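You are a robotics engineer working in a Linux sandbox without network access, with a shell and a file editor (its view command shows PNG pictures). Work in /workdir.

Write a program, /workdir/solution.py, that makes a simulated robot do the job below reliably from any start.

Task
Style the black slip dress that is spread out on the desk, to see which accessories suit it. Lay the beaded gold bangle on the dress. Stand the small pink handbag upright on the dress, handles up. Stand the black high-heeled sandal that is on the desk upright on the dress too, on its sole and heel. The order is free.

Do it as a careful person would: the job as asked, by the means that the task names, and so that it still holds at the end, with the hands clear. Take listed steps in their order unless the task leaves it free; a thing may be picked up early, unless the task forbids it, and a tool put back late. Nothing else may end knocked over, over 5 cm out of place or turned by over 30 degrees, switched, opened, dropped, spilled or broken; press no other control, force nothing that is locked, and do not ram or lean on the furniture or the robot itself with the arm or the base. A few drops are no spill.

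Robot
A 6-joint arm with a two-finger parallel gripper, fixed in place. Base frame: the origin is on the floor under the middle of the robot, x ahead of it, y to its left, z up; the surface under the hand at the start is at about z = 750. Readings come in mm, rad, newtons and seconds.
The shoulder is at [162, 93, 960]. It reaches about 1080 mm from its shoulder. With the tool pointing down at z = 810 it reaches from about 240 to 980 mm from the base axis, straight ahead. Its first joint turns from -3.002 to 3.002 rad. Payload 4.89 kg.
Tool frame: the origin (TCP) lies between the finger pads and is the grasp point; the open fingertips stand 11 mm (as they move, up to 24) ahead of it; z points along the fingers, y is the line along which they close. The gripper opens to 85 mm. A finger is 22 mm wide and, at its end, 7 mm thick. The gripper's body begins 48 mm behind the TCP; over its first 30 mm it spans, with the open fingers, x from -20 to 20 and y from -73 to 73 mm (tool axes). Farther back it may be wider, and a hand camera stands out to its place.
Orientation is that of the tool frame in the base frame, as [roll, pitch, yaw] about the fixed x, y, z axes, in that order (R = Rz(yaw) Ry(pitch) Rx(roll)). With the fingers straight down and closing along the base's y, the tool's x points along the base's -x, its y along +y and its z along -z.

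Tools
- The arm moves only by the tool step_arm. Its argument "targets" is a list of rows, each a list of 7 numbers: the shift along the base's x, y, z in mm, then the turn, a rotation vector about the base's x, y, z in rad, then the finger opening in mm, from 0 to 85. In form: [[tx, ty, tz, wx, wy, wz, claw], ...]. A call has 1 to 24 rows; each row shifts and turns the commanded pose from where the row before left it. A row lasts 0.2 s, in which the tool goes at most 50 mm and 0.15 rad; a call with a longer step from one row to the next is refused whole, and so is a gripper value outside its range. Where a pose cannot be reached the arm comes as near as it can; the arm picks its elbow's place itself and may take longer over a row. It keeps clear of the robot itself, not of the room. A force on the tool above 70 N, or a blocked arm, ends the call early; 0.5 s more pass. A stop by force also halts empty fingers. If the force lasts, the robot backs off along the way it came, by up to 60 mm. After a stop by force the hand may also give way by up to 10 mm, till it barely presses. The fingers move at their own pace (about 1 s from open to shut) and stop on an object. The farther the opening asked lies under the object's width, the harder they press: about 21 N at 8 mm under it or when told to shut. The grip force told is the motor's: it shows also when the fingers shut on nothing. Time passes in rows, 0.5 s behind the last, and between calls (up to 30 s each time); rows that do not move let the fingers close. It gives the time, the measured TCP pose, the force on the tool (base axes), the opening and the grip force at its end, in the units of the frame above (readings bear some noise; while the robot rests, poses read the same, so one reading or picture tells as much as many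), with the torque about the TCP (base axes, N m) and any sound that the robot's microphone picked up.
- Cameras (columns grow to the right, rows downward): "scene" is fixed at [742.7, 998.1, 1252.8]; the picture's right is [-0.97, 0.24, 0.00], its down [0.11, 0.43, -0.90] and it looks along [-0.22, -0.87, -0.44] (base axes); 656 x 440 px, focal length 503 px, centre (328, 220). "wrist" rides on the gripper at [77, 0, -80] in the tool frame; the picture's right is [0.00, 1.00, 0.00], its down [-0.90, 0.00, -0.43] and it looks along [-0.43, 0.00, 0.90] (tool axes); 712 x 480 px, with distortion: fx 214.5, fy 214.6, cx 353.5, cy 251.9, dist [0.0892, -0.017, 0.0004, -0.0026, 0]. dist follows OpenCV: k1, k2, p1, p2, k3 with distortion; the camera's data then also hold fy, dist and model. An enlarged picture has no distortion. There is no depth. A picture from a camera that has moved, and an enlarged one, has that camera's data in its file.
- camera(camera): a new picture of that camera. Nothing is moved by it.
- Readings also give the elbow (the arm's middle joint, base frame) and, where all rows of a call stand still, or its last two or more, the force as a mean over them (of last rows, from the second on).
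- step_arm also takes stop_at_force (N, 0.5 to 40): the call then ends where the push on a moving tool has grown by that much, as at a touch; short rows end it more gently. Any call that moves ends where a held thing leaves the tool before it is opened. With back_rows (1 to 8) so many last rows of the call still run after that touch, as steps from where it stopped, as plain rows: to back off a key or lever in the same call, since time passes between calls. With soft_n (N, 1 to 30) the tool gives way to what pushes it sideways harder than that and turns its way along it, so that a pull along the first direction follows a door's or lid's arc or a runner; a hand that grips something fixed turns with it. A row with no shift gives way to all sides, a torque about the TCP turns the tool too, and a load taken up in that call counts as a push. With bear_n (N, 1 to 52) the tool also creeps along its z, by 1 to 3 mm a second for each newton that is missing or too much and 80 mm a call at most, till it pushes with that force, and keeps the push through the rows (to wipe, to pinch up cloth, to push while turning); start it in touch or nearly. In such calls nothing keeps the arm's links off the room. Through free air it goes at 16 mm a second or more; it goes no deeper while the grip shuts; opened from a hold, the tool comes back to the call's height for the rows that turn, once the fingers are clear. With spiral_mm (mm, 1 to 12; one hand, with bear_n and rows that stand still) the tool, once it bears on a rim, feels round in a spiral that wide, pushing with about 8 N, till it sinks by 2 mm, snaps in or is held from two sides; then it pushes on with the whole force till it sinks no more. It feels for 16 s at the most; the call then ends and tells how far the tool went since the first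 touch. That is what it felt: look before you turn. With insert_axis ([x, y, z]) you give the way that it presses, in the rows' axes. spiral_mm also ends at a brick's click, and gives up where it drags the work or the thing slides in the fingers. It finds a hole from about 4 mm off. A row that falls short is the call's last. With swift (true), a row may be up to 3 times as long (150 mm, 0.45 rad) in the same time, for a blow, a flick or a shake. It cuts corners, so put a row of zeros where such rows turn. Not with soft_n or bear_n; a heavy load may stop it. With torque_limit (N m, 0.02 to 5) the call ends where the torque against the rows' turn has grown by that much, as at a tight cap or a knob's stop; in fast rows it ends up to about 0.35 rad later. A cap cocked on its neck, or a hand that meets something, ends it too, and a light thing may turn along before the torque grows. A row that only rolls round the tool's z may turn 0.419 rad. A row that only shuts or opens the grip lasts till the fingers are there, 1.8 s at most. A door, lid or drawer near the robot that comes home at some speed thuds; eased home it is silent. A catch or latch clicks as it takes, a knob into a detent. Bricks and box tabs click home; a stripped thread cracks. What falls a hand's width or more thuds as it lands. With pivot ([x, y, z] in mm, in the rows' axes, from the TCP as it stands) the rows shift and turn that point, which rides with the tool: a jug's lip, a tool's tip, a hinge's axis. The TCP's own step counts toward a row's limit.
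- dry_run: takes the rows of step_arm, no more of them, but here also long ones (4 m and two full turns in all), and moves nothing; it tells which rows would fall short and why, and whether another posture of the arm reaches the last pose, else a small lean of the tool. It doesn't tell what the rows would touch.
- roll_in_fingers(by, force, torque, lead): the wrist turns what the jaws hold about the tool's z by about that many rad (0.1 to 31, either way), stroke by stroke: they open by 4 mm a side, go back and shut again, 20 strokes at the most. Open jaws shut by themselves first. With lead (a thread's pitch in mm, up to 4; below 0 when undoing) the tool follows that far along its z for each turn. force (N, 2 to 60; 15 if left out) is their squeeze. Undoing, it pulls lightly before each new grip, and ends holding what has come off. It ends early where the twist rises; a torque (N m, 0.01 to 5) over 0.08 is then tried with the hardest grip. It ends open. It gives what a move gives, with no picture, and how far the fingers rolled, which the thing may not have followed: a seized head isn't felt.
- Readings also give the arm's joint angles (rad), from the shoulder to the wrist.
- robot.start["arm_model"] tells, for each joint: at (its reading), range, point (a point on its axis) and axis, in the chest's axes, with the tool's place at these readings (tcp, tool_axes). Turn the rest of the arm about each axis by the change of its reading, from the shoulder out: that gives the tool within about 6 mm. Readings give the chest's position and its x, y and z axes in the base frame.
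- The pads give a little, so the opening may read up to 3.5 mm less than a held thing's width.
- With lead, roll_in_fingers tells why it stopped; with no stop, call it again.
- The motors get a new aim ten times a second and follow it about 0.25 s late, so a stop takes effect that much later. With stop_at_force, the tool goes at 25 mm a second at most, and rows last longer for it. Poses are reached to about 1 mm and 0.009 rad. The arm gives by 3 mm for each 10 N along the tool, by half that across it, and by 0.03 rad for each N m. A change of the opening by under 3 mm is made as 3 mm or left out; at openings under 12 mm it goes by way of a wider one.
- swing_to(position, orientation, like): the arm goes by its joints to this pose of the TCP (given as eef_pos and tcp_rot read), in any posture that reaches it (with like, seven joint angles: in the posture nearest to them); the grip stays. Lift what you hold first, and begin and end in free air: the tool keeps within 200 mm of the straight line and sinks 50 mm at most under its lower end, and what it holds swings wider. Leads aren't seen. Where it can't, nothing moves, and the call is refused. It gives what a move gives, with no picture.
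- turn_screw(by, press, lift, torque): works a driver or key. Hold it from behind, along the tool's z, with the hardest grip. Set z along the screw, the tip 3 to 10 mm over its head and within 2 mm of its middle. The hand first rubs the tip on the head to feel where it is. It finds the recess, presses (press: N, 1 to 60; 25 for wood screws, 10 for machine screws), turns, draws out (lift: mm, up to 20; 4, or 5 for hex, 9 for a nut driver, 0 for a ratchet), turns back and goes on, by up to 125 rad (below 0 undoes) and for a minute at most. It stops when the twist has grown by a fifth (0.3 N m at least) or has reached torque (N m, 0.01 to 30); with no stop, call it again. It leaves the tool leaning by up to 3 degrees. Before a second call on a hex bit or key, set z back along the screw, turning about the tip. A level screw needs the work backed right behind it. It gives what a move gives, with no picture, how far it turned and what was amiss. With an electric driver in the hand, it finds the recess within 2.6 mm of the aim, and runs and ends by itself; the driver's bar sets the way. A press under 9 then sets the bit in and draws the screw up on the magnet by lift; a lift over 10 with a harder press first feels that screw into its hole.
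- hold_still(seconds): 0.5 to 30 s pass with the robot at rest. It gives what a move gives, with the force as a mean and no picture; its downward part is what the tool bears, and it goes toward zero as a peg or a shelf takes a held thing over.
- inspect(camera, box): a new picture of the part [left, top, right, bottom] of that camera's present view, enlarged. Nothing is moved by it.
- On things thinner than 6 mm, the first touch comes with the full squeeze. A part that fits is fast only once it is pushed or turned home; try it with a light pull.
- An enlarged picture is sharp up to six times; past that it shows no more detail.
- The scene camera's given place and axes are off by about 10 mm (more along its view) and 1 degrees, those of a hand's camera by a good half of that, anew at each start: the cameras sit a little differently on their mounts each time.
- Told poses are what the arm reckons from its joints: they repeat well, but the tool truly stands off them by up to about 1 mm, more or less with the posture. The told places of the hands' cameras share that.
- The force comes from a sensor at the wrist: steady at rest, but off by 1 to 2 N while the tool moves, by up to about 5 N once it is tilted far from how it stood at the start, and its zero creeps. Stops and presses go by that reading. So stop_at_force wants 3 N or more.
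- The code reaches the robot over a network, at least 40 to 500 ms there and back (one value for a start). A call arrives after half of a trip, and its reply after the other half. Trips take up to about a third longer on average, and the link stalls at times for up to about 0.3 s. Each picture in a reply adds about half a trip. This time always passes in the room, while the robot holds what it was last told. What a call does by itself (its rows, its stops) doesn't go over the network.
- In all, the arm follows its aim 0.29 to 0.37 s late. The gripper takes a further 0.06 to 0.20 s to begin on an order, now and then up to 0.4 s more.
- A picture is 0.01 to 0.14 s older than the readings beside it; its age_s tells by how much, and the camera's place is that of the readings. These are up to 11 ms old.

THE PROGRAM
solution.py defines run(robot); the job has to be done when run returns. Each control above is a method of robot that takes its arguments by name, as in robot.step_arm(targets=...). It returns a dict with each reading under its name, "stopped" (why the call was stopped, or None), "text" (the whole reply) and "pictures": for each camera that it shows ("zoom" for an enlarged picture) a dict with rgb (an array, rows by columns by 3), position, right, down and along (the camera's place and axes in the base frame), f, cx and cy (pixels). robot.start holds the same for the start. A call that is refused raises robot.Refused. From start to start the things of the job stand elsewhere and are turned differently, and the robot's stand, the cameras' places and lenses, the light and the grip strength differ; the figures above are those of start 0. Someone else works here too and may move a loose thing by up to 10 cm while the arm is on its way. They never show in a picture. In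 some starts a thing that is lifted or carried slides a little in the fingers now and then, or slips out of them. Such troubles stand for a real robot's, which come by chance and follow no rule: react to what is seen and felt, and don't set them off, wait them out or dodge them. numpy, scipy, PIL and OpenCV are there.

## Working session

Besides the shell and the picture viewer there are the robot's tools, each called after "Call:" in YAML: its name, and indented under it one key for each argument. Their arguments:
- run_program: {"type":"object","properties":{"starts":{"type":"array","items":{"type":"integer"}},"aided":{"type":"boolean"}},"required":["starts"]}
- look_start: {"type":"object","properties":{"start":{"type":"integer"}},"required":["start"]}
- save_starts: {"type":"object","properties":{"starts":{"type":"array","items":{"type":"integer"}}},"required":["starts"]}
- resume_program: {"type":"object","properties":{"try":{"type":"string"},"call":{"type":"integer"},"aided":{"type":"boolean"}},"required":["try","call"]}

Start 0 reads:
time_s: 0.0
eef_pos: [432.4, -209.1, 1027.3]
tcp_rot: [-3.14, -0.002, -3.142]
force: [0.0, 0.0, 0.0]
torque: [0.0, 0.0, 0.0]
gripper_width: 85.0
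grip_force: 0.0
joint angles: [-0.829, -0.168, 0.0, 2.023, 1.855, 1.573, -0.829]
elbow: [17.0, 57.2, 1379.2]
chest position: [-0.1, 0.1, 960.0]
chest axes: [[1.0, 0.0, 0.0], [0.0, 1.0, 0.0], [0.0, 0.0, 1.0]]
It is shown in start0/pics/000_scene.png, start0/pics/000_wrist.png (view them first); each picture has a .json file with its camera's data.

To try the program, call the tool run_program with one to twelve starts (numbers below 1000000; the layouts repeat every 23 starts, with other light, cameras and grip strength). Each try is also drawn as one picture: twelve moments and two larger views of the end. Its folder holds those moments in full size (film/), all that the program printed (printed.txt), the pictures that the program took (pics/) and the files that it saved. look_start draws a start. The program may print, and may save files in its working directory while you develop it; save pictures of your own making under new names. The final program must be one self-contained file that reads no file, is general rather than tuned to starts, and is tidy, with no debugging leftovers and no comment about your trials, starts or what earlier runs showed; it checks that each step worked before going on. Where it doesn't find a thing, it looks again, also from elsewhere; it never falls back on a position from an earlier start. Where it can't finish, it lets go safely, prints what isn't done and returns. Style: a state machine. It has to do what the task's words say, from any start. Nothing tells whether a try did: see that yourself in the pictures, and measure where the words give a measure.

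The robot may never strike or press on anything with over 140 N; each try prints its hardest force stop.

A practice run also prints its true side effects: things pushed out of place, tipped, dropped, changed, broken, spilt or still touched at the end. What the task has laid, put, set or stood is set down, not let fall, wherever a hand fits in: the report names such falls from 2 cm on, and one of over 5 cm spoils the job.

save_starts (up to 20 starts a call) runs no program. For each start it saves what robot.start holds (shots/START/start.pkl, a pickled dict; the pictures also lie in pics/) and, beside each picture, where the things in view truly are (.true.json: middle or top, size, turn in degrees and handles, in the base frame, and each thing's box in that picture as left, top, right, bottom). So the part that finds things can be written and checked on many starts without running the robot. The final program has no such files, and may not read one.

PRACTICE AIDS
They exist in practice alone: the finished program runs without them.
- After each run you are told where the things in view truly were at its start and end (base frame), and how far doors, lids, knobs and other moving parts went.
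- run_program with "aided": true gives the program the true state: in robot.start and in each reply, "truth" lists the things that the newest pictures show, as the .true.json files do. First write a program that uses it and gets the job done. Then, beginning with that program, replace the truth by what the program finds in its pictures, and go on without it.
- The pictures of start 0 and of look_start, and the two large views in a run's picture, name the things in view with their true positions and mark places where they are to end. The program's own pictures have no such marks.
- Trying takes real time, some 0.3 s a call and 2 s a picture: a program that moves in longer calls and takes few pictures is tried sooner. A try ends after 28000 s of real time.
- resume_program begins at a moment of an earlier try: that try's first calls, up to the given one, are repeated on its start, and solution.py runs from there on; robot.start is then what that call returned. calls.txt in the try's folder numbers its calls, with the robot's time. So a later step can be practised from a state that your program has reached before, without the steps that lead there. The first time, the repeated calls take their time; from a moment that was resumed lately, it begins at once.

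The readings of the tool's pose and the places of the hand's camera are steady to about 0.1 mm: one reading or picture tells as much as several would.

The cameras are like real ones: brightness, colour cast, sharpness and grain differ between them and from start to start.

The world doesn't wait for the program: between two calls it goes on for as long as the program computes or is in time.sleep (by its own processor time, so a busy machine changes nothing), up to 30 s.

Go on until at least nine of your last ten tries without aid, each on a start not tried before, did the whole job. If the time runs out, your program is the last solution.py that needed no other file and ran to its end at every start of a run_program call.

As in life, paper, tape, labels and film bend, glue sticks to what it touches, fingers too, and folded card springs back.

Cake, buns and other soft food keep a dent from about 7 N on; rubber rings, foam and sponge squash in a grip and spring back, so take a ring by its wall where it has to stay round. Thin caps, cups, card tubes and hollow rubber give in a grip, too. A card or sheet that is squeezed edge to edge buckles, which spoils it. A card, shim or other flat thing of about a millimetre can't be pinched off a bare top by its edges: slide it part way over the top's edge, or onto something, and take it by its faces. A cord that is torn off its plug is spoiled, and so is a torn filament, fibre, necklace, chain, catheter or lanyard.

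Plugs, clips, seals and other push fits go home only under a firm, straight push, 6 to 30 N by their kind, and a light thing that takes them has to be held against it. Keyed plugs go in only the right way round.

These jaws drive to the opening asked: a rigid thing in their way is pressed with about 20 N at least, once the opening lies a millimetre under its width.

View /workdir/start0/pics/000_scene.png

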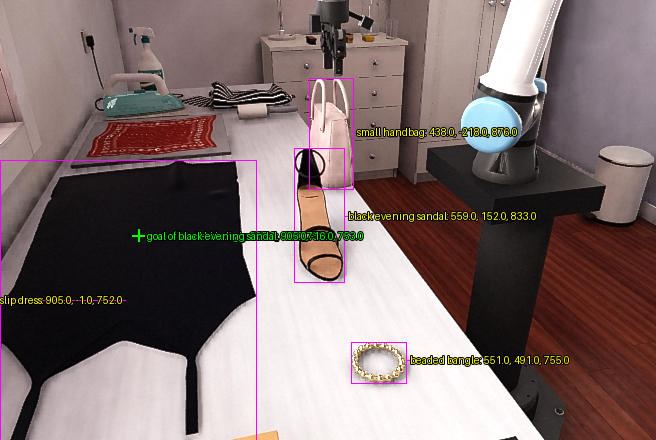

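View /workdir/start0/pics/000_wrist.png

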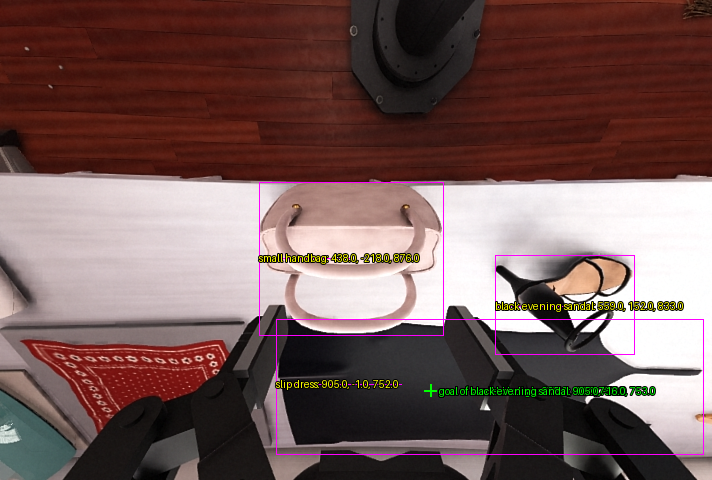

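```bash
cd /workdir; ls -laR . | head -50; cat start0/pics/*.json; nproc; free -g; python3 -c "import cv2, numpy, scipy, sys; print(cv2.__version__, numpy.__version__, scipy.__version__, sys.version)"; pip list 2>/dev/null
```

```text
.:
total 16
drwxr-xr-x  4 agent agent 4096 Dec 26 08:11 .
drwxr-xr-x 22 root  root  4096 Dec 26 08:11 ..
drwxr-xr-x  2 agent agent 4096 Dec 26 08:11 pics
drwxr-xr-x  3 agent agent 4096 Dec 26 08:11 start0

./pics:
total 8
drwxr-xr-x 2 agent agent 4096 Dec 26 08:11 .
drwxr-xr-x 4 agent agent 4096 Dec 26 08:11 ..

./start0:
total 12
drwxr-xr-x 3 agent agent 4096 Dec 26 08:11 .
drwxr-xr-x 4 agent agent 4096 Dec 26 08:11 ..
drwxr-xr-x 2 agent agent 4096 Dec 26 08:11 pics

./start0/pics:
total 844
drwxr-xr-x 2 agent agent   4096 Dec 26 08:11 .
drwxr-xr-x 3 agent agent   4096 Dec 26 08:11 ..
-rw-r--r-- 1 agent agent    196 Jan  1  1970 000_scene.json
-rw-r--r-- 1 agent agent 408703 Jan  1  1970 000_scene.png
-rw-r--r-- 1 agent agent    270 Jan  1  1970 000_wrist.json
-rw-r--r-- 1 agent agent 437390 Jan  1  1970 000_wrist.png
{"position": [742.7, 998.1, 1252.8], "right": [-0.9705, 0.2412, 0.0], "down": [0.1063, 0.4276, -0.8977], "along": [-0.2165, -0.8712, -0.4406], "f": 503.2, "cx": 328.0, "cy": 220.0, "age_s": 0.065}{"position": [354.9, -209.0, 1107.8], "right": [-0.0006, 1.0, -0.0012], "down": [0.9028, 0.0011, 0.43], "along": [0.43, -0.0009, -0.9028], "f": 214.5, "cx": 353.5, "cy": 251.9, "fy": 214.6, "dist": [0.0892, -0.017, 0.0004, -0.0026, 0], "model": "radial", "age_s": 0.019}2
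               total        used        free      shared  buff/cache   available
Mem:               3           0           3           0           0           3
Swap:              0           0           0
4.12.0 2.3.5 1.16.1 3.13.15 (main, Aug  5 2026, 12:25:43) [GCC 15.3.0]
```

Call:
save_starts:
  starts: [0,1,2,3,4,5,6,7,8,9,10,11]

```text
shots/0: start.pkl, pics/000_scene.true.json, pics/000_wrist.true.json
shots/1: start.pkl, pics/000_scene.true.json, pics/000_wrist.true.json
shots/2: start.pkl, pics/000_scene.true.json, pics/000_wrist.true.json
shots/3: start.pkl, pics/000_scene.true.json, pics/000_wrist.true.json
shots/4: start.pkl, pics/000_scene.true.json, pics/000_wrist.true.json
shots/5: start.pkl, pics/000_scene.true.json, pics/000_wrist.true.json
shots/6: start.pkl, pics/000_scene.true.json, pics/000_wrist.true.json
shots/7: start.pkl, pics/000_scene.true.json, pics/000_wrist.true.json
shots/8: start.pkl, pics/000_scene.true.json, pics/000_wrist.true.json
shots/9: start.pkl, pics/000_scene.true.json, pics/000_wrist.true.json
shots/10: start.pkl, pics/000_scene.true.json, pics/000_wrist.true.json
shots/11: start.pkl, pics/000_scene.true.json, pics/000_wrist.true.json
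```

```bash
cd /workdir; ls -R shots/0; cat shots/0/pics/*.true.json; python3 -c "
import pickle
d=pickle.load(open('shots/0/start.pkl','rb'))
for k,v in d.items():
    if k=='pictures':
        for c,p in v.items():
            print(c,{a:(b if a!='rgb' else (b.shape,b.dtype)) for a,b in p.items()})
    else: print(k,':',v)
"
```

```text
shots/0:
pics
start.pkl

shots/0/pics:
000_scene.json
000_scene.png
000_scene.true.json
000_wrist.json
000_wrist.png
000_wrist.true.json
{"time_s": 0.0, "things": [{"name": "beaded bangle", "centre": [551.0, 491.0, 755.0], "size": [83.0, 83.0, 14.0], "yaw": 16.0, "tilt": 0, "foot_top_z": [748.0, 763.0], "box": [351, 342, 406, 383]}, {"name": "slip dress", "centre": [905.0, -1.0, 752.0], "corners": [[1013.0, 549.0, 751.0], [798.0, 549.0, 751.0], [674.0, -372.0, 754.0], [1134.0, -374.0, 754.0]], "top_z": 767.0, "own_corners": [[675.0, -373.0, 751.0], [1134.0, -374.0, 751.0], [1013.0, 549.0, 751.0], [798.0, 549.0, 751.0]], "lies_open": 1.0, "neck": [905.0, 349.0, 751.0], "box": [0, 160, 256, 440]}, {"name": "small handbag", "centre": [438.0, -218.0, 876.0], "size": [78.0, 199.0, 252.0], "yaw": -180.0, "tilt": 0, "foot_top_z": [750.0, 1002.0], "box": [309, 78, 353, 189]}, {"name": "black evening sandal", "centre": [559.0, 152.0, 833.0], "size": [79.0, 244.0, 167.0], "yaw": 175.0, "tilt": 0, "foot_top_z": [750.0, 917.0], "box": [294, 148, 344, 282]}]}{"time_s": 0.0, "things": [{"name": "beaded bangle", "centre": [551.0, 491.0, 755.0], "size": [83.0, 83.0, 14.0], "yaw": 16.0, "tilt": 0, "foot_top_z": [748.0, 763.0]}, {"name": "slip dress", "centre": [905.0, -1.0, 752.0], "corners": [[1013.0, 549.0, 751.0], [798.0, 549.0, 751.0], [674.0, -372.0, 754.0], [1134.0, -374.0, 754.0]], "top_z": 767.0, "own_corners": [[675.0, -373.0, 751.0], [1134.0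, -374.0, 751.0], [1013.0, 549.0, 751.0], [798.0, 549.0, 751.0]], "lies_open": 1.0, "neck": [905.0, 349.0, 751.0], "box": [276, 319, 703, 454]}, {"name": "small handbag", "centre": [438.0, -218.0, 876.0], "size": [78.0, 199.0, 252.0], "yaw": -180.0, "tilt": 0, "foot_top_z": [750.0, 1002.0], "box": [259, 182, 443, 335]}, {"name": "black evening sandal", "centre": [559.0, 152.0, 833.0], "size": [79.0, 244.0, 167.0], "yaw": 175.0, "tilt": 0, "foot_top_z": [750.0, 917.0], "box": [495, 255, 634, 354]}]}stopped : None
text : time_s: 0.0
eef_pos: [432.4, -209.1, 1027.3]
tcp_rot: [-3.14, -0.002, -3.142]
force: [0.0, 0.0, 0.0]
torque: [0.0, 0.0, 0.0]
gripper_width: 85.0
grip_force: 0.0
joint angles: [-0.829, -0.168, 0.0, 2.023, 1.855, 1.573, -0.829]
elbow: [17.0, 57.2, 1379.2]
chest position: [-0.1, 0.1, 960.0]
chest axes: [[1.0, 0.0, 0.0], [0.0, 1.0, 0.0], [0.0, 0.0, 1.0]]
time_s : 0.0
eef_pos : [432.4, -209.1, 1027.3]
tcp_rot : [-3.14, -0.002, -3.142]
force : [0.0, 0.0, 0.0]
torque : [0.0, 0.0, 0.0]
gripper_width : 85.0
grip_force : 0.0
joint angles : [-0.829, -0.168, 0.0, 2.023, 1.855, 1.573, -0.829]
elbow : [17.0, 57.2, 1379.2]
chest position : [-0.1, 0.1, 960.0]
chest axes : [[1.0, 0.0, 0.0], [0.0, 1.0, 0.0], [0.0, 0.0, 1.0]]
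scene {'position': array([ 742.7,  998.1, 1252.8]), 'right': array([-0.9705,  0.2412,  0.    ]), 'down': array([ 0.1063,  0.4276, -0.8977]), 'along': array([-0.2165, -0.8712, -0.4406]), 'f': 503.2, 'cx': 328.0, 'cy': 220.0, 'age_s': 0.065, 'rgb': ((440, 656, 3), dtype('uint8'))}
wrist {'position': array([ 354.9, -209. , 1107.8]), 'right': array([-6.0e-04,  1.0e+00, -1.2e-03]), 'down': array([0.9028, 0.0011, 0.43  ]), 'along': array([ 4.300e-01, -9.000e-04, -9.028e-01]), 'f': 214.5, 'cx': 353.5, 'cy': 251.9, 'fy': 214.6, 'dist': array([ 0.0892, -0.017 ,  0.0004, -0.0026,  0.    ]), 'model': 'radial', 'age_s': 0.019, 'rgb': ((480, 712, 3), dtype('uint8'))}
arm_model : {'at': [-0.82955, -0.16755, 0.0, 2.02214, 1.85511, 1.57272, -0.82938], 'range': [[-2.96706, 2.96706], [-1.65806, 1.95477], [0.0, 0.0], [0.03491, 2.86234], [-1.15192, 4.76475], [-2.96706, 2.96706], [-3.05433, 3.05433]], 'point': [[60.0, 0.0, 0.0], [161.8, 93.2, 0.0], [161.8, 93.2, 0.0], [17.3, 57.0, 419.1], [271.4, -220.6, 309.3], [365.1, -134.8, 309.3], [432.5, -208.7, 209.3]], 'axis': [[0.0, 0.0, 1.0], [0.7376, 0.6752, 0.0], [0.0, 0.0, 0.0], [0.7376, 0.6752, 0.0], [-0.7376, -0.6752, 0.0], [-0.6752, 0.7376, -0.0004], [-0.0012, -0.0016, -1.0]], 'slides': [False, False, False, False, False, False, False], 'tcp': [432.3, -209.0, 67.3], 'tool_axes': [[-1.0, 0.0002, 0.0012], [0.0002, 1.0, -0.0016], [-0.0012, -0.0016, -1.0]]}
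```

```bash
cd /workdir; cat > mont.py <<'E'
import sys, cv2, numpy as np
def montage(files, out, cols=2, scale=1.0, labels=None):
    ims=[cv2.imread(f) if isinstance(f,str) else f for f in files]
    h=max(i.shape[0] for i in ims); w=max(i.shape[1] for i in ims)
    rows=(len(ims)+cols-1)//cols
    M=np.zeros((rows*h,cols*w,3),np.uint8)
    for k,i in enumerate(ims):
        i=i.copy()
        lab=labels[k] if labels else (files[k] if isinstance(files[k],str) else str(k))
        cv2.putText(i,lab[-40:],(4,14),cv2.FONT_HERSHEY_SIMPLEX,0.5,(0,255,255),1)
        M[(k//cols)*h:(k//cols)*h+i.shape[0],(k%cols)*w:(k%cols)*w+i.shape[1]]=i
    if scale!=1: M=cv2.resize(M,None,fx=scale,fy=scale,interpolation=cv2.INTER_AREA)
    cv2.imwrite(out,M)
if __name__=='__main__':
    montage(sys.argv[4:],sys.argv[1],int(sys.argv[2]),float(sys.argv[3]))
E
mkdir -p v; python3 mont.py v/a.png 3 0.9 $(for i in 0 1 2 3 4 5 6 7 8 9 10 11; do echo shots/$i/pics/000_scene.png; done); python3 mont.py v/b.png 3 0.8 $(for i in 0 1 2 3 4 5 6 7 8 9 10 11; do echo shots/$i/pics/000_wrist.png; done)
python3 -c "
import pickle,json
for i in range(12):
    d=pickle.load(open(f'shots/{i}/start.pkl','rb'))
    print(i,d['eef_pos'],d['tcp_rot'],d['chest position'],d['pictures']['scene']['position'],d['pictures']['scene']['f'])
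    for t in json.load(open(f'shots/{i}/pics/000_scene.true.json'))['things']:
        print('    ',t['name'],t['centre'],t.get('size'),t.get('yaw'),t.get('tilt'),t.get('foot_top_z'),t.get('corners',''),t.get('top_z',''))
"
```

```text
0 [432.4, -209.1, 1027.3] [-3.14, -0.002, -3.142] [-0.1, 0.1, 960.0] [ 742.7  998.1 1252.8] 503.2
     beaded bangle [551.0, 491.0, 755.0] [83.0, 83.0, 14.0] 16.0 0 [748.0, 763.0]  
     slip dress [905.0, -1.0, 752.0] None None None None [[1013.0, 549.0, 751.0], [798.0, 549.0, 751.0], [674.0, -372.0, 754.0], [1134.0, -374.0, 754.0]] 767.0
     small handbag [438.0, -218.0, 876.0] [78.0, 199.0, 252.0] -180.0 0 [750.0, 1002.0]  
     black evening sandal [559.0, 152.0, 833.0] [79.0, 244.0, 167.0] 175.0 0 [750.0, 917.0]  
1 [596.5, 20.1, 1122.2] [-3.142, 0.0, 3.142] [-0.0, -0.1, 960.0] [  91.8  682.3 1132.1] 604.4
     beaded bangle [582.0, 98.0, 755.0] [83.0, 83.0, 14.0] 87.0 0 [748.0, 763.0]  
     slip dress [905.0, 49.0, 752.0] None None None None [[1013.0, 599.0, 751.0], [798.0, 599.0, 751.0], [674.0, -322.0, 754.0], [1134.0, -324.0, 754.0]] 767.0
     small handbag [531.0, -85.0, 876.0] [78.0, 199.0, 252.0] 129.0 0 [750.0, 1002.0]  
     black evening sandal [441.0, 191.0, 833.0] [79.0, 244.0, 167.0] -1.0 0 [750.0, 917.0]  
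2 [370.4, -388.0, 1105.6] [3.142, 0.0, -3.142] [0.1, 0.0, 960.1] [1020.6 -818.6 1285.2] 553.8
     beaded bangle [555.0, 237.0, 755.0] [83.0, 83.0, 14.0] -100.0 0 [748.0, 763.0]  
     slip dress [955.0, -1.0, 752.0] None None None None [[1063.0, 549.0, 751.0], [848.0, 549.0, 751.0], [724.0, -372.0, 754.0], [1184.0, -374.0, 754.0]] 767.0
     small handbag [612.0, -346.0, 876.0] [78.0, 199.0, 252.0] -161.0 0 [750.0, 1002.0]  
     black evening sandal [595.0, 87.0, 833.0] [79.0, 244.0, 167.0] -80.0 0 [750.0, 917.0]  
3 [552.2, -96.1, 1093.3] [-3.142, 0.0, 3.142] [0.0, -0.0, 959.9] [1019.1  886.  1141.6] 571.5
     beaded bangle [571.0, 423.0, 755.0] [83.0, 83.0, 14.0] -52.0 0 [748.0, 763.0]  
     slip dress [905.0, -1.0, 752.0] None None None None [[1013.0, 549.0, 751.0], [798.0, 549.0, 751.0], [674.0, -372.0, 754.0], [1134.0, -374.0, 754.0]] 767.0
     small handbag [538.0, -199.0, 876.0] [78.0, 199.0, 252.0] -100.0 0 [750.0, 1002.0]  
     black evening sandal [577.0, 23.0, 833.0] [79.0, 244.0, 167.0] -157.0 0 [750.0, 917.0]  
4 [455.3, 316.6, 1091.6] [3.142, 0.0, -3.14] [-0.1, -0.0, 959.9] [   4.6  693.9 1288.4] 506.6
     beaded bangle [549.0, 402.0, 755.0] [83.0, 83.0, 14.0] -46.0 0 [748.0, 763.0]  
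     slip dress [855.0, -51.0, 752.0] None None None None [[963.0, 499.0, 751.0], [748.0, 499.0, 751.0], [624.0, -422.0, 754.0], [1084.0, -424.0, 754.0]] 767.0
     small handbag [500.0, -509.0, 876.0] [78.0, 199.0, 252.0] 127.0 0 [750.0, 1002.0]  
     black evening sandal [472.0, -52.0, 833.0] [79.0, 244.0, 167.0] -141.0 0 [750.0, 917.0]  
5 [440.9, -158.4, 1102.8] [-3.14, 0.0, 3.14] [0.1, 0.1, 959.9] [ -37.   733.7 1226. ] 532.8
     beaded bangle [556.0, 506.0, 755.0] [83.0, 83.0, 14.0] -113.0 0 [748.0, 763.0]  
     slip dress [955.0, 49.0, 752.0] None None None None [[1063.0, 599.0, 751.0], [848.0, 599.0, 751.0], [724.0, -322.0, 754.0], [1184.0, -324.0, 754.0]] 767.0
     small handbag [674.0, -374.0, 876.0] [78.0, 199.0, 252.0] -1.0 0 [750.0, 1002.0]  
     black evening sandal [556.0, -117.0, 833.0] [79.0, 244.0, 167.0] 127.0 0 [750.0, 917.0]  
6 [551.3, 151.0, 1049.8] [3.141, 0.0, 3.141] [0.2, -0.0, 959.9] [1082.3  671.2 1095. ] 553.8
     beaded bangle [601.0, 287.0, 755.0] [83.0, 83.0, 14.0] 96.0 0 [748.0, 763.0]  
     slip dress [905.0, -51.0, 752.0] None None None None [[1013.0, 499.0, 751.0], [798.0, 499.0, 751.0], [674.0, -422.0, 754.0], [1134.0, -424.0, 754.0]] 767.0
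     small handbag [548.0, -447.0, 876.0] [78.0, 199.0, 252.0] -133.0 0 [750.0, 1002.0]  
     black evening sandal [494.0, -27.0, 833.0] [79.0, 244.0, 167.0] -151.0 0 [750.0, 917.0]  
7 [305.8, -328.7, 1107.6] [3.142, 0.0, 3.142] [0.0, 0.0, 960.1] [ 802.7 1138.  1448.8] 604.4
     beaded bangle [485.0, 317.0, 755.0] [83.0, 83.0, 14.0] -93.0 0 [748.0, 763.0]  
     slip dress [955.0, -1.0, 752.0] None None None None [[1063.0, 549.0, 751.0], [848.0, 549.0, 751.0], [724.0, -372.0, 754.0], [1184.0, -374.0, 754.0]] 767.0
     small handbag [560.0, -445.0, 876.0] [78.0, 199.0, 252.0] -98.0 0 [750.0, 1002.0]  
     black evening sandal [624.0, 49.0, 833.0] [79.0, 244.0, 167.0] 160.0 0 [750.0, 917.0]  
8 [408.3, 424.5, 1053.8] [3.142, 0.0, -3.141] [0.1, -0.0, 959.8] [ 762.4 1272.6 1221.7] 604.4
     beaded bangle [570.0, 400.0, 755.0] [83.0, 83.0, 14.0] 118.0 0 [748.0, 763.0]  
     slip dress [955.0, 49.0, 752.0] None None None None [[1063.0, 599.0, 751.0], [848.0, 599.0, 751.0], [724.0, -322.0, 754.0], [1184.0, -324.0, 754.0]] 767.0
     small handbag [613.0, -237.0, 876.0] [78.0, 199.0, 252.0] -109.0 0 [750.0, 1002.0]  
     black evening sandal [540.0, 61.0, 833.0] [79.0, 244.0, 167.0] -45.0 0 [750.0, 917.0]  
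9 [447.6, -268.8, 1050.0] [3.14, 0.0, -3.142] [0.0, -0.0, 959.9] [ -12.   673.6 1175.9] 534.1
     beaded bangle [464.0, 314.0, 755.0] [83.0, 83.0, 14.0] 119.0 0 [748.0, 763.0]  
     slip dress [855.0, -51.0, 752.0] None None None None [[963.0, 499.0, 751.0], [748.0, 499.0, 751.0], [624.0, -422.0, 754.0], [1084.0, -424.0, 754.0]] 767.0
     small handbag [433.0, -321.0, 876.0] [78.0, 199.0, 252.0] 151.0 0 [750.0, 1002.0]  
     black evening sandal [491.0, -54.0, 833.0] [79.0, 244.0, 167.0] 92.0 0 [750.0, 917.0]  
10 [558.7, -42.7, 1078.5] [-3.142, -0.002, -3.141] [0.1, -0.1, 960.0] [   4.2  718.1 1304.6] 491.1
     beaded bangle [544.0, 502.0, 755.0] [83.0, 83.0, 14.0] 14.0 0 [748.0, 763.0]  
     slip dress [905.0, 49.0, 752.0] None None None None [[1013.0, 599.0, 751.0], [798.0, 599.0, 751.0], [674.0, -322.0, 754.0], [1134.0, -324.0, 754.0]] 767.0
     small handbag [563.0, -173.0, 876.0] [78.0, 199.0, 252.0] -45.0 0 [750.0, 1002.0]  
     black evening sandal [586.0, 73.0, 833.0] [79.0, 244.0, 167.0] -19.0 0 [750.0, 917.0]  
11 [332.0, 311.9, 1103.3] [3.142, 0.0, -3.142] [0.1, -0.1, 960.1] [ 986.   670.6 1267. ] 520.4
     beaded bangle [477.0, 232.0, 755.0] [83.0, 83.0, 14.0] -27.0 0 [748.0, 763.0]  
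     slip dress [905.0, -1.0, 752.0] None None None None [[1013.0, 549.0, 751.0], [798.0, 549.0, 751.0], [674.0, -372.0, 754.0], [1134.0, -374.0, 754.0]] 767.0
     small handbag [505.0, -278.0, 876.0] [78.0, 199.0, 252.0] -131.0 0 [750.0, 1002.0]  
     black evening sandal [536.0, 28.0, 833.0] [79.0, 244.0, 167.0] 60.0 0 [750.0, 917.0]  
```

View /workdir/v/a.png

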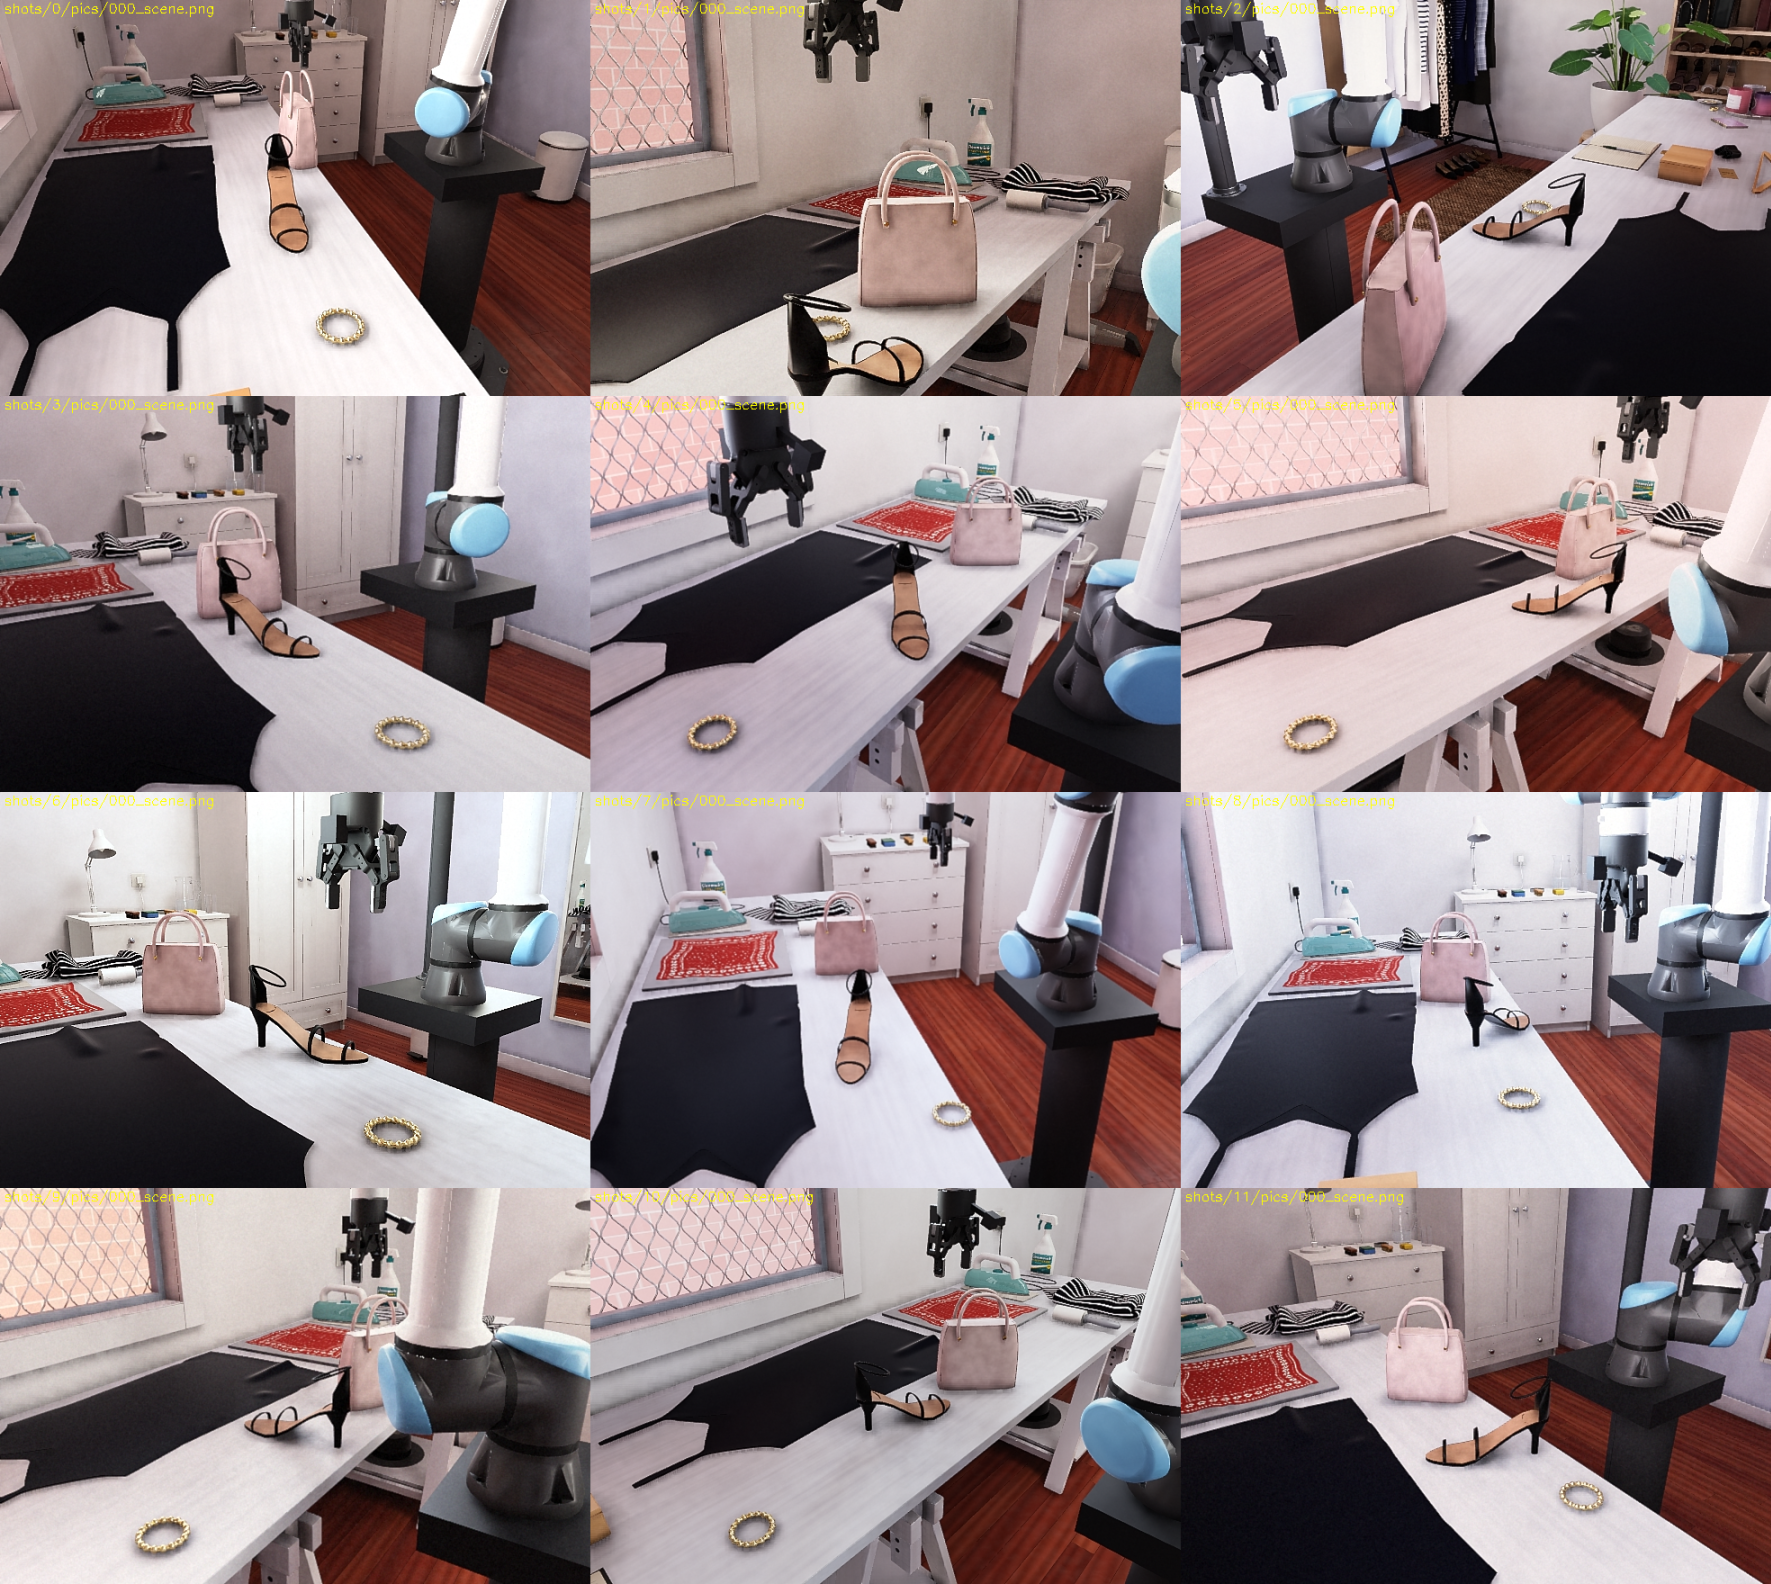

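View /workdir/v/b.png

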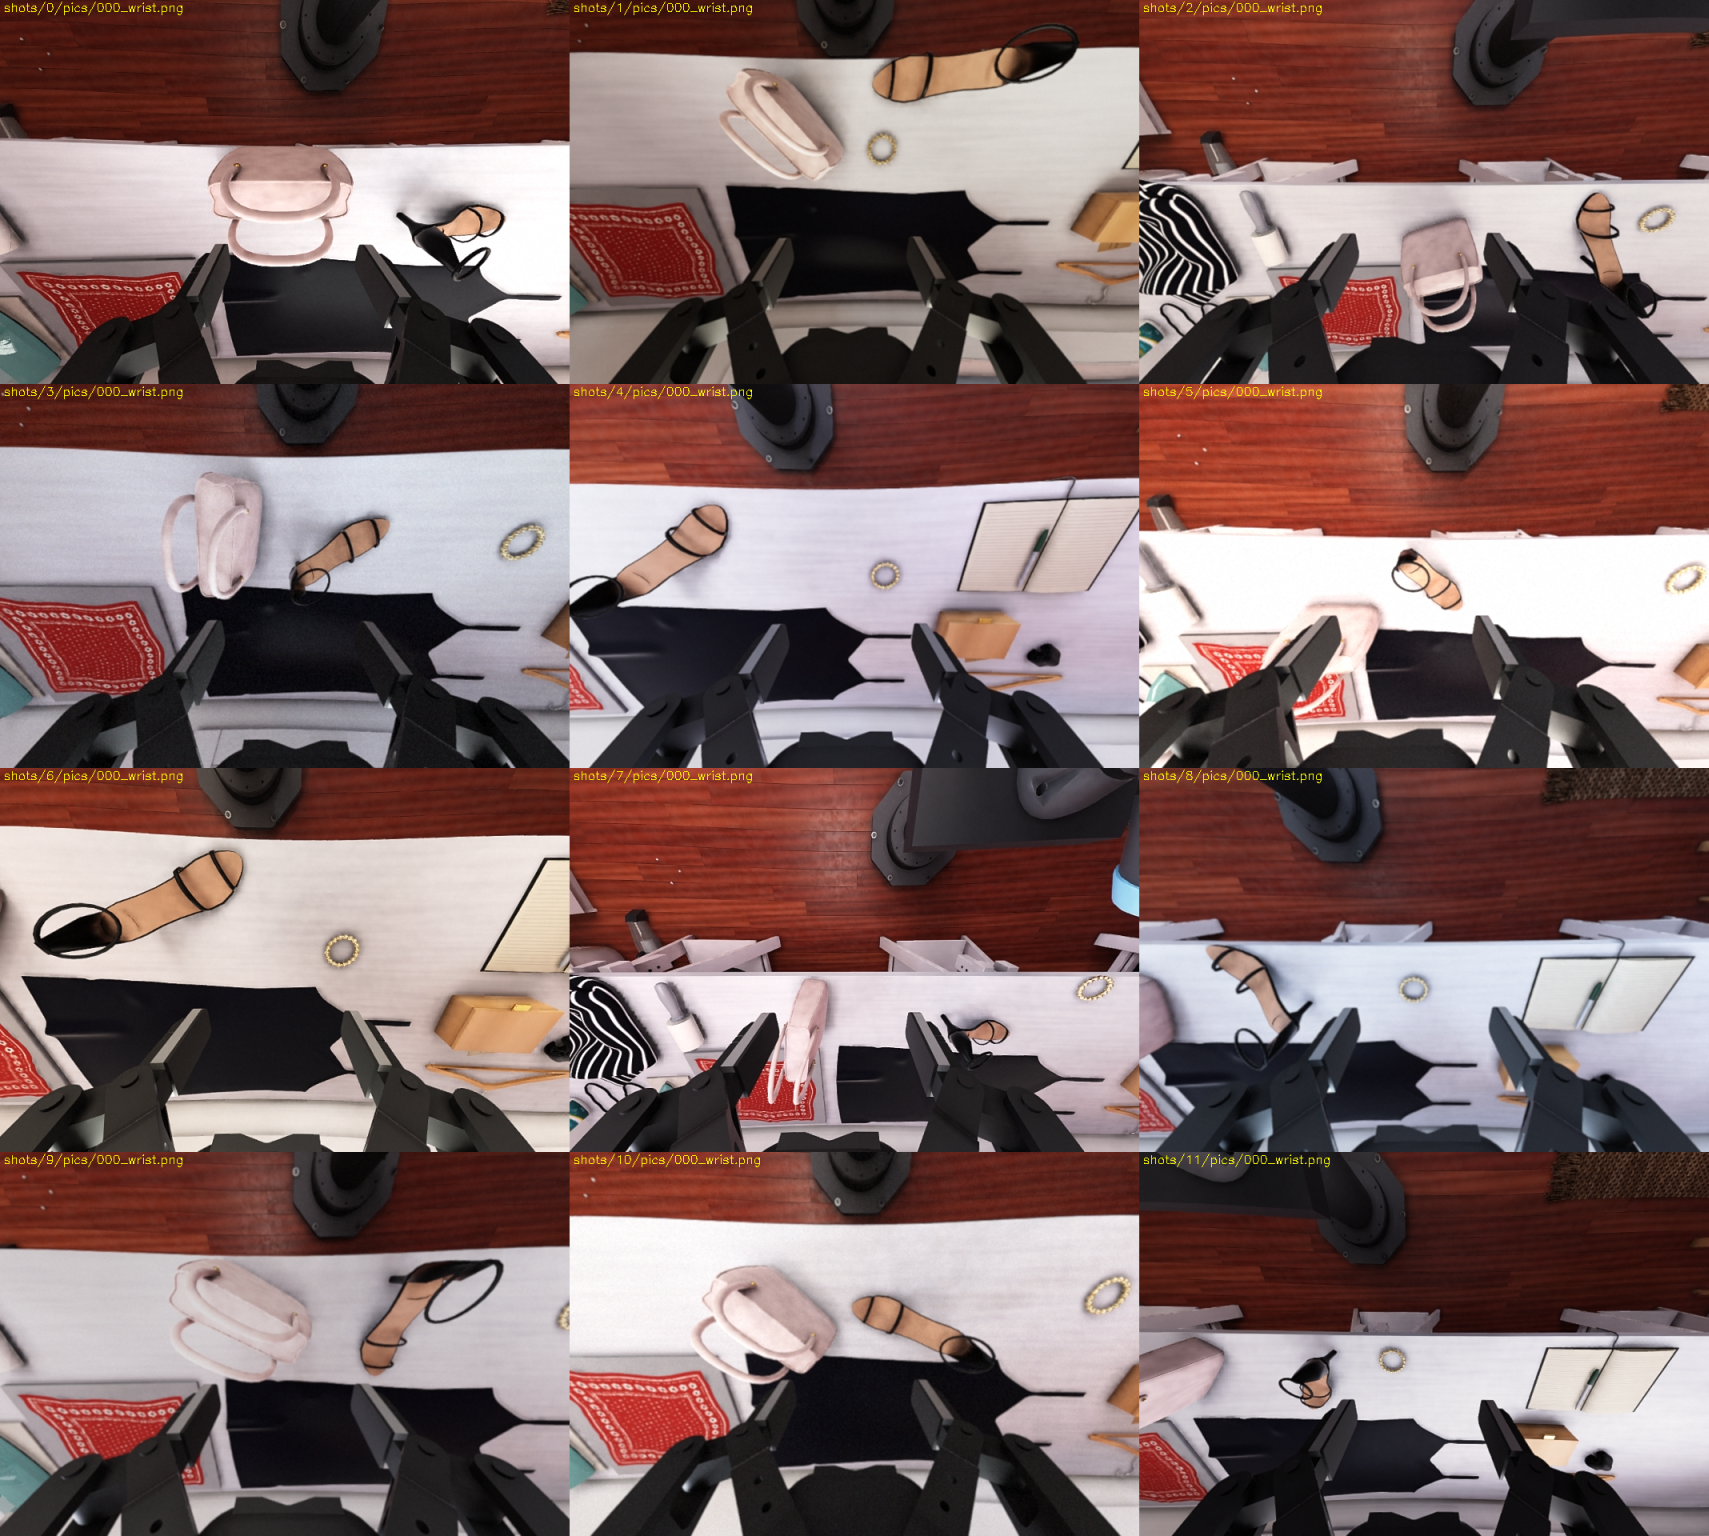

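```bash
cd /workdir; python3 -c "
import pickle,json,numpy as np
from scipy.spatial.transform import Rotation as R
np.set_printoptions(precision=3,suppress=True)
for i in range(12):
    d=pickle.load(open(f'shots/{i}/start.pkl','rb'))
    Rt=R.from_euler('xyz',d['tcp_rot']).as_matrix()
    w=d['pictures']['wrist']
    print(i,Rt.T@(w['position']-d['eef_pos']),Rt.T@w['along'],Rt.T@w['right'],w['f'],w.get('fy'),w['cx'],w['cy'],w.get('dist'),w.get('model'),w['rgb'].shape, d['pictures']['scene']['rgb'].shape, d['pictures']['scene'].keys()-w.keys(), 'dist' in d['pictures']['scene'])
"
python3 - <<'E'
import cv2,json
from mont import montage
ims=[]
for i,n in [(1,'small handbag'),(2,'small handbag'),(6,'small handbag'),(6,'black evening sandal'),(2,'black evening sandal'),(11,'black evening sandal'),(0,'black evening sandal'),(1,'black evening sandal'),(6,'beaded bangle')]:
    im=cv2.imread(f'shots/{i}/pics/000_scene.png')
    b=[t for t in json.load(open(f'shots/{i}/pics/000_scene.true.json'))['things'] if t['name']==n][0]['box']
    c=((b[0]+b[2])/2,(b[1]+b[3])/2); s=max(b[2]-b[0],b[3]-b[1])+20
    ims.append(cv2.resize(cv2.getRectSubPix(im,(s,s),c),(500,500),interpolation=cv2.INTER_CUBIC))
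montage(ims,'v/a.png',3)
E
```

```text
0 [ 77.661  -0.06  -80.345] [-0.432  0.001  0.902] [ 0.001  1.    -0.   ] 214.5 214.6 353.5 251.9 [ 0.089 -0.017  0.    -0.003  0.   ] radial (480, 712, 3) (440, 656, 3) set() False
1 [ 75.1     0.363 -78.7  ] [-0.431 -0.     0.902] [-0.001  1.     0.   ] 214.5 214.6 353.5 251.9 [ 0.089 -0.017  0.    -0.003  0.   ] radial (480, 712, 3) (440, 656, 3) set() False
2 [ 76.3    -0.264 -80.7  ] [-0.431  0.     0.903] [ 0.  1. -0.] 214.5 214.6 353.5 251.9 [ 0.089 -0.017  0.    -0.003  0.   ] radial (480, 712, 3) (440, 656, 3) set() False
3 [ 76.1    -0.236 -80.7  ] [-0.43  -0.002  0.903] [-0.001  1.     0.001] 214.5 214.6 353.5 251.9 [ 0.089 -0.017  0.    -0.003  0.   ] radial (480, 712, 3) (440, 656, 3) set() False
4 [ 76.401  -0.411 -80.6  ] [-0.43   0.     0.903] [-0.001  1.    -0.001] 214.5 214.6 353.5 251.9 [ 0.089 -0.017  0.    -0.003  0.   ] radial (480, 712, 3) (440, 656, 3) set() False
5 [ 76.899  -0.751 -80.899] [-0.43  -0.002  0.903] [-0.003  1.     0.   ] 214.5 214.6 353.5 251.9 [ 0.089 -0.017  0.    -0.003  0.   ] radial (480, 712, 3) (440, 656, 3) set() False
6 [ 76.1    -0.597 -80.7  ] [-0.43   0.     0.903] [-0.  1. -0.] 214.5 214.6 353.5 251.9 [ 0.089 -0.017  0.    -0.003  0.   ] radial (480, 712, 3) (440, 656, 3) set() False
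7 [ 77.6    -0.101 -80.5  ] [-0.43   0.002  0.903] [ 0.     1.    -0.003] 214.5 214.6 353.5 251.9 [ 0.089 -0.017  0.    -0.003  0.   ] radial (480, 712, 3) (440, 656, 3) set() False
8 [ 77.2    -0.787 -81.   ] [-0.431 -0.001  0.902] [-0.001  1.     0.   ] 214.5 214.6 353.5 251.9 [ 0.089 -0.017  0.    -0.003  0.   ] radial (480, 712, 3) (440, 656, 3) set() False
9 [ 77.6     0.097 -80.6  ] [-0.431 -0.001  0.902] [-0.001  1.     0.001] 214.5 214.6 353.5 251.9 [ 0.089 -0.017  0.    -0.003  0.   ] radial (480, 712, 3) (440, 656, 3) set() False
10 [ 77.561  -0.021 -80.545] [-0.43  -0.001  0.903] [-0.003  1.     0.   ] 214.5 214.6 353.5 251.9 [ 0.089 -0.017  0.    -0.003  0.   ] radial (480, 712, 3) (440, 656, 3) set() False
11 [ 76.2     0.136 -80.5  ] [-0.431  0.001  0.902] [ 0.001  1.    -0.   ] 214.5 214.6 353.5 251.9 [ 0.089 -0.017  0.    -0.003  0.   ] radial (480, 712, 3) (440, 656, 3) set() False
```

View /workdir/v/a.png

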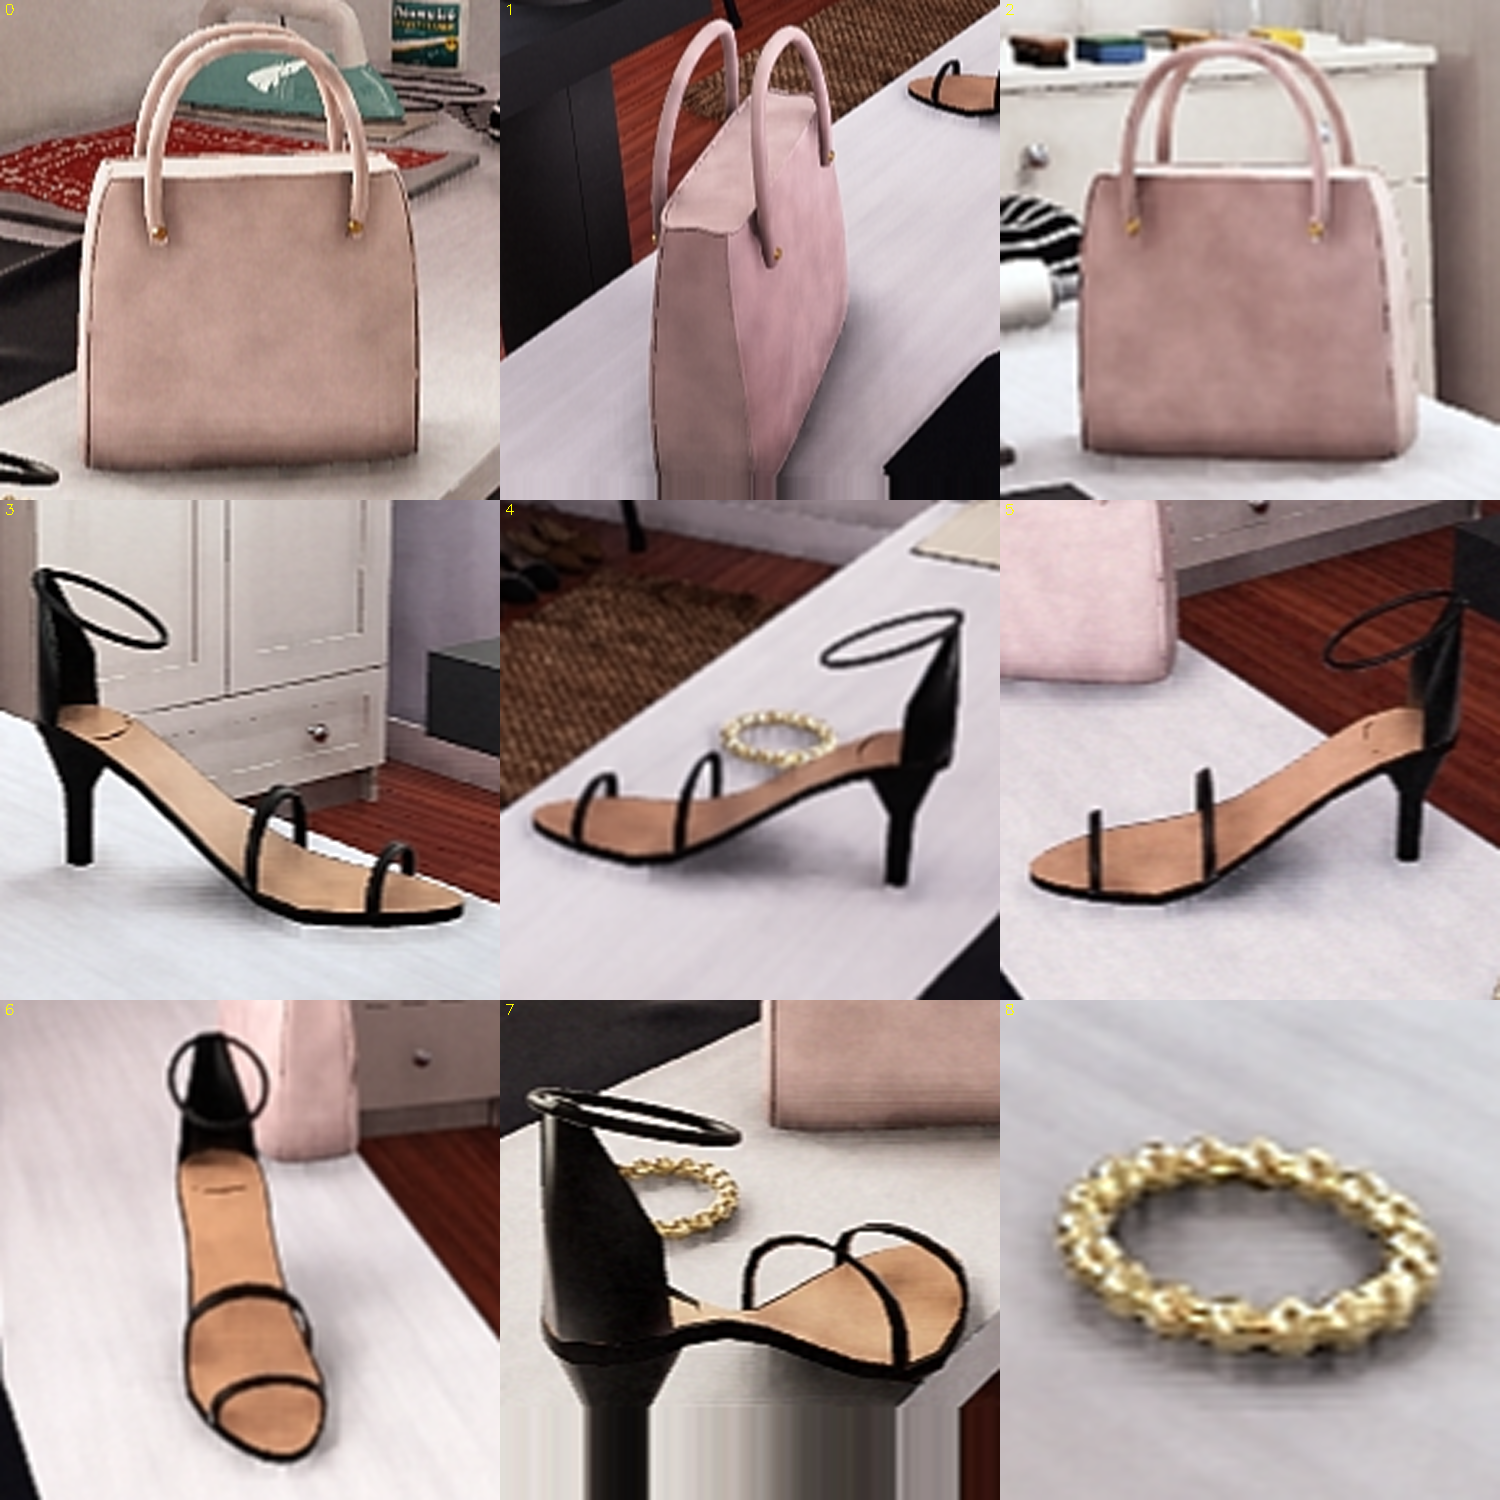

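```bash
cd /workdir; mkdir -p dev; cat > dev/base.py <<'E'
import numpy as np, pickle, time
from scipy.spatial.transform import Rotation as Rot
np.set_printoptions(precision=1, suppress=True, linewidth=200)

def down(yaw, tilt=0.0):
    """tool x toward azimuth yaw; tilt>0 leans the fingertips toward +x(tool)"""
    c, s = np.cos(yaw), np.sin(yaw)
    R = np.array([[c, s, 0], [s, -c, 0], [0, 0, -1.0]])
    return R @ Rot.from_rotvec([0, tilt, 0]).as_matrix()

class Arm:
    def __init__(self, robot):
        self.r = robot; self.last = robot.start; self.grip = 85.0; self.shots = []
    @property
    def p(self): return np.array(self.last['eef_pos'], float)
    @property
    def R(self): return Rot.from_euler('xyz', self.last['tcp_rot']).as_matrix()
    def step(self, rows, **kw):
        self.last = self.r.step_arm(targets=[[float(v) for v in r] for r in rows], **kw)
        if self.last['stopped']: print('STOPPED', self.last['stopped'])
        return self.last
    def move(self, p, R=None, grip=None, mm=45, rad=0.14, **kw):
        if grip is not None: self.grip = grip
        d = np.array(p, float) - self.p
        w = np.zeros(3) if R is None else Rot.from_matrix(R @ self.R.T).as_rotvec()
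        n = int(max(1, np.ceil(np.linalg.norm(d) / mm), np.ceil(np.linalg.norm(w) / rad)))
        rows = [[*(d / n), *(w / n), self.grip]] * n
        for i in range(0, n, 24):
            o = self.step(rows[i:i + 24], **kw)
            if o['stopped']: break
        return o
    def jaws(self, g):
        self.grip = g
        return self.step([[0, 0, 0, 0, 0, 0, g]])
    def say(self, tag):
        o = self.last
        print(tag, 't', o['time_s'], 'p', o['eef_pos'], 'rot', o['tcp_rot'], 'F', o['force'], 'T', o['torque'], 'w', o['gripper_width'], 'gf', o['grip_force'], 'q', o.get('joint angles'), list(o.get('pictures', {})))
    def keep(self, tag, o):
        self.shots.append(dict(tag=tag, pictures=o['pictures'], truth=o.get('truth'), p=self.p, R=self.R, w=self.last['gripper_width']))
    def snap(self, tag, cam='wrist'):
        o = self.r.camera(camera=cam); self.keep(tag, o); return o
    def zoom(self, tag, box, cam='wrist'):
        o = self.r.inspect(camera=cam, box=box); self.keep(tag, o); return o
    def save(self):
        pickle.dump(self.shots, open('shots.pkl', 'wb'))

def truth(o):
    t = o['truth']
    if isinstance(t, dict): t = t.get('things', t)
    return {x['name']: x for x in t}
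E
cat dev/base.py > solution.py; cat >> solution.py <<'E'

def run(robot):
    a = Arm(robot)
    print(robot.start['truth'])
    T = truth(robot.start)
    o = a.move([a.p[0], a.p[1], 1150]); print(o['text']); print(o.keys()); a.say('up')
    for y in (-300, 0, 300):
        a.move([600, y, 1150], down(np.pi)); a.say('survey')
        o = a.snap(f'survey{y}')
    print(o['text']); print(o.keys())
    o = a.zoom('z', [178, 60, 534, 300]); print(o['text']); print({k: (v if k != 'rgb' else v.shape) for k, v in o['pictures']['zoom'].items()})
    a.jaws(0); a.say('shut'); a.snap('shut')
    a.jaws(40); a.say('40'); a.snap('40')
    a.jaws(85); a.say('85')
    a.save()
E
```

```text
(no output)
```

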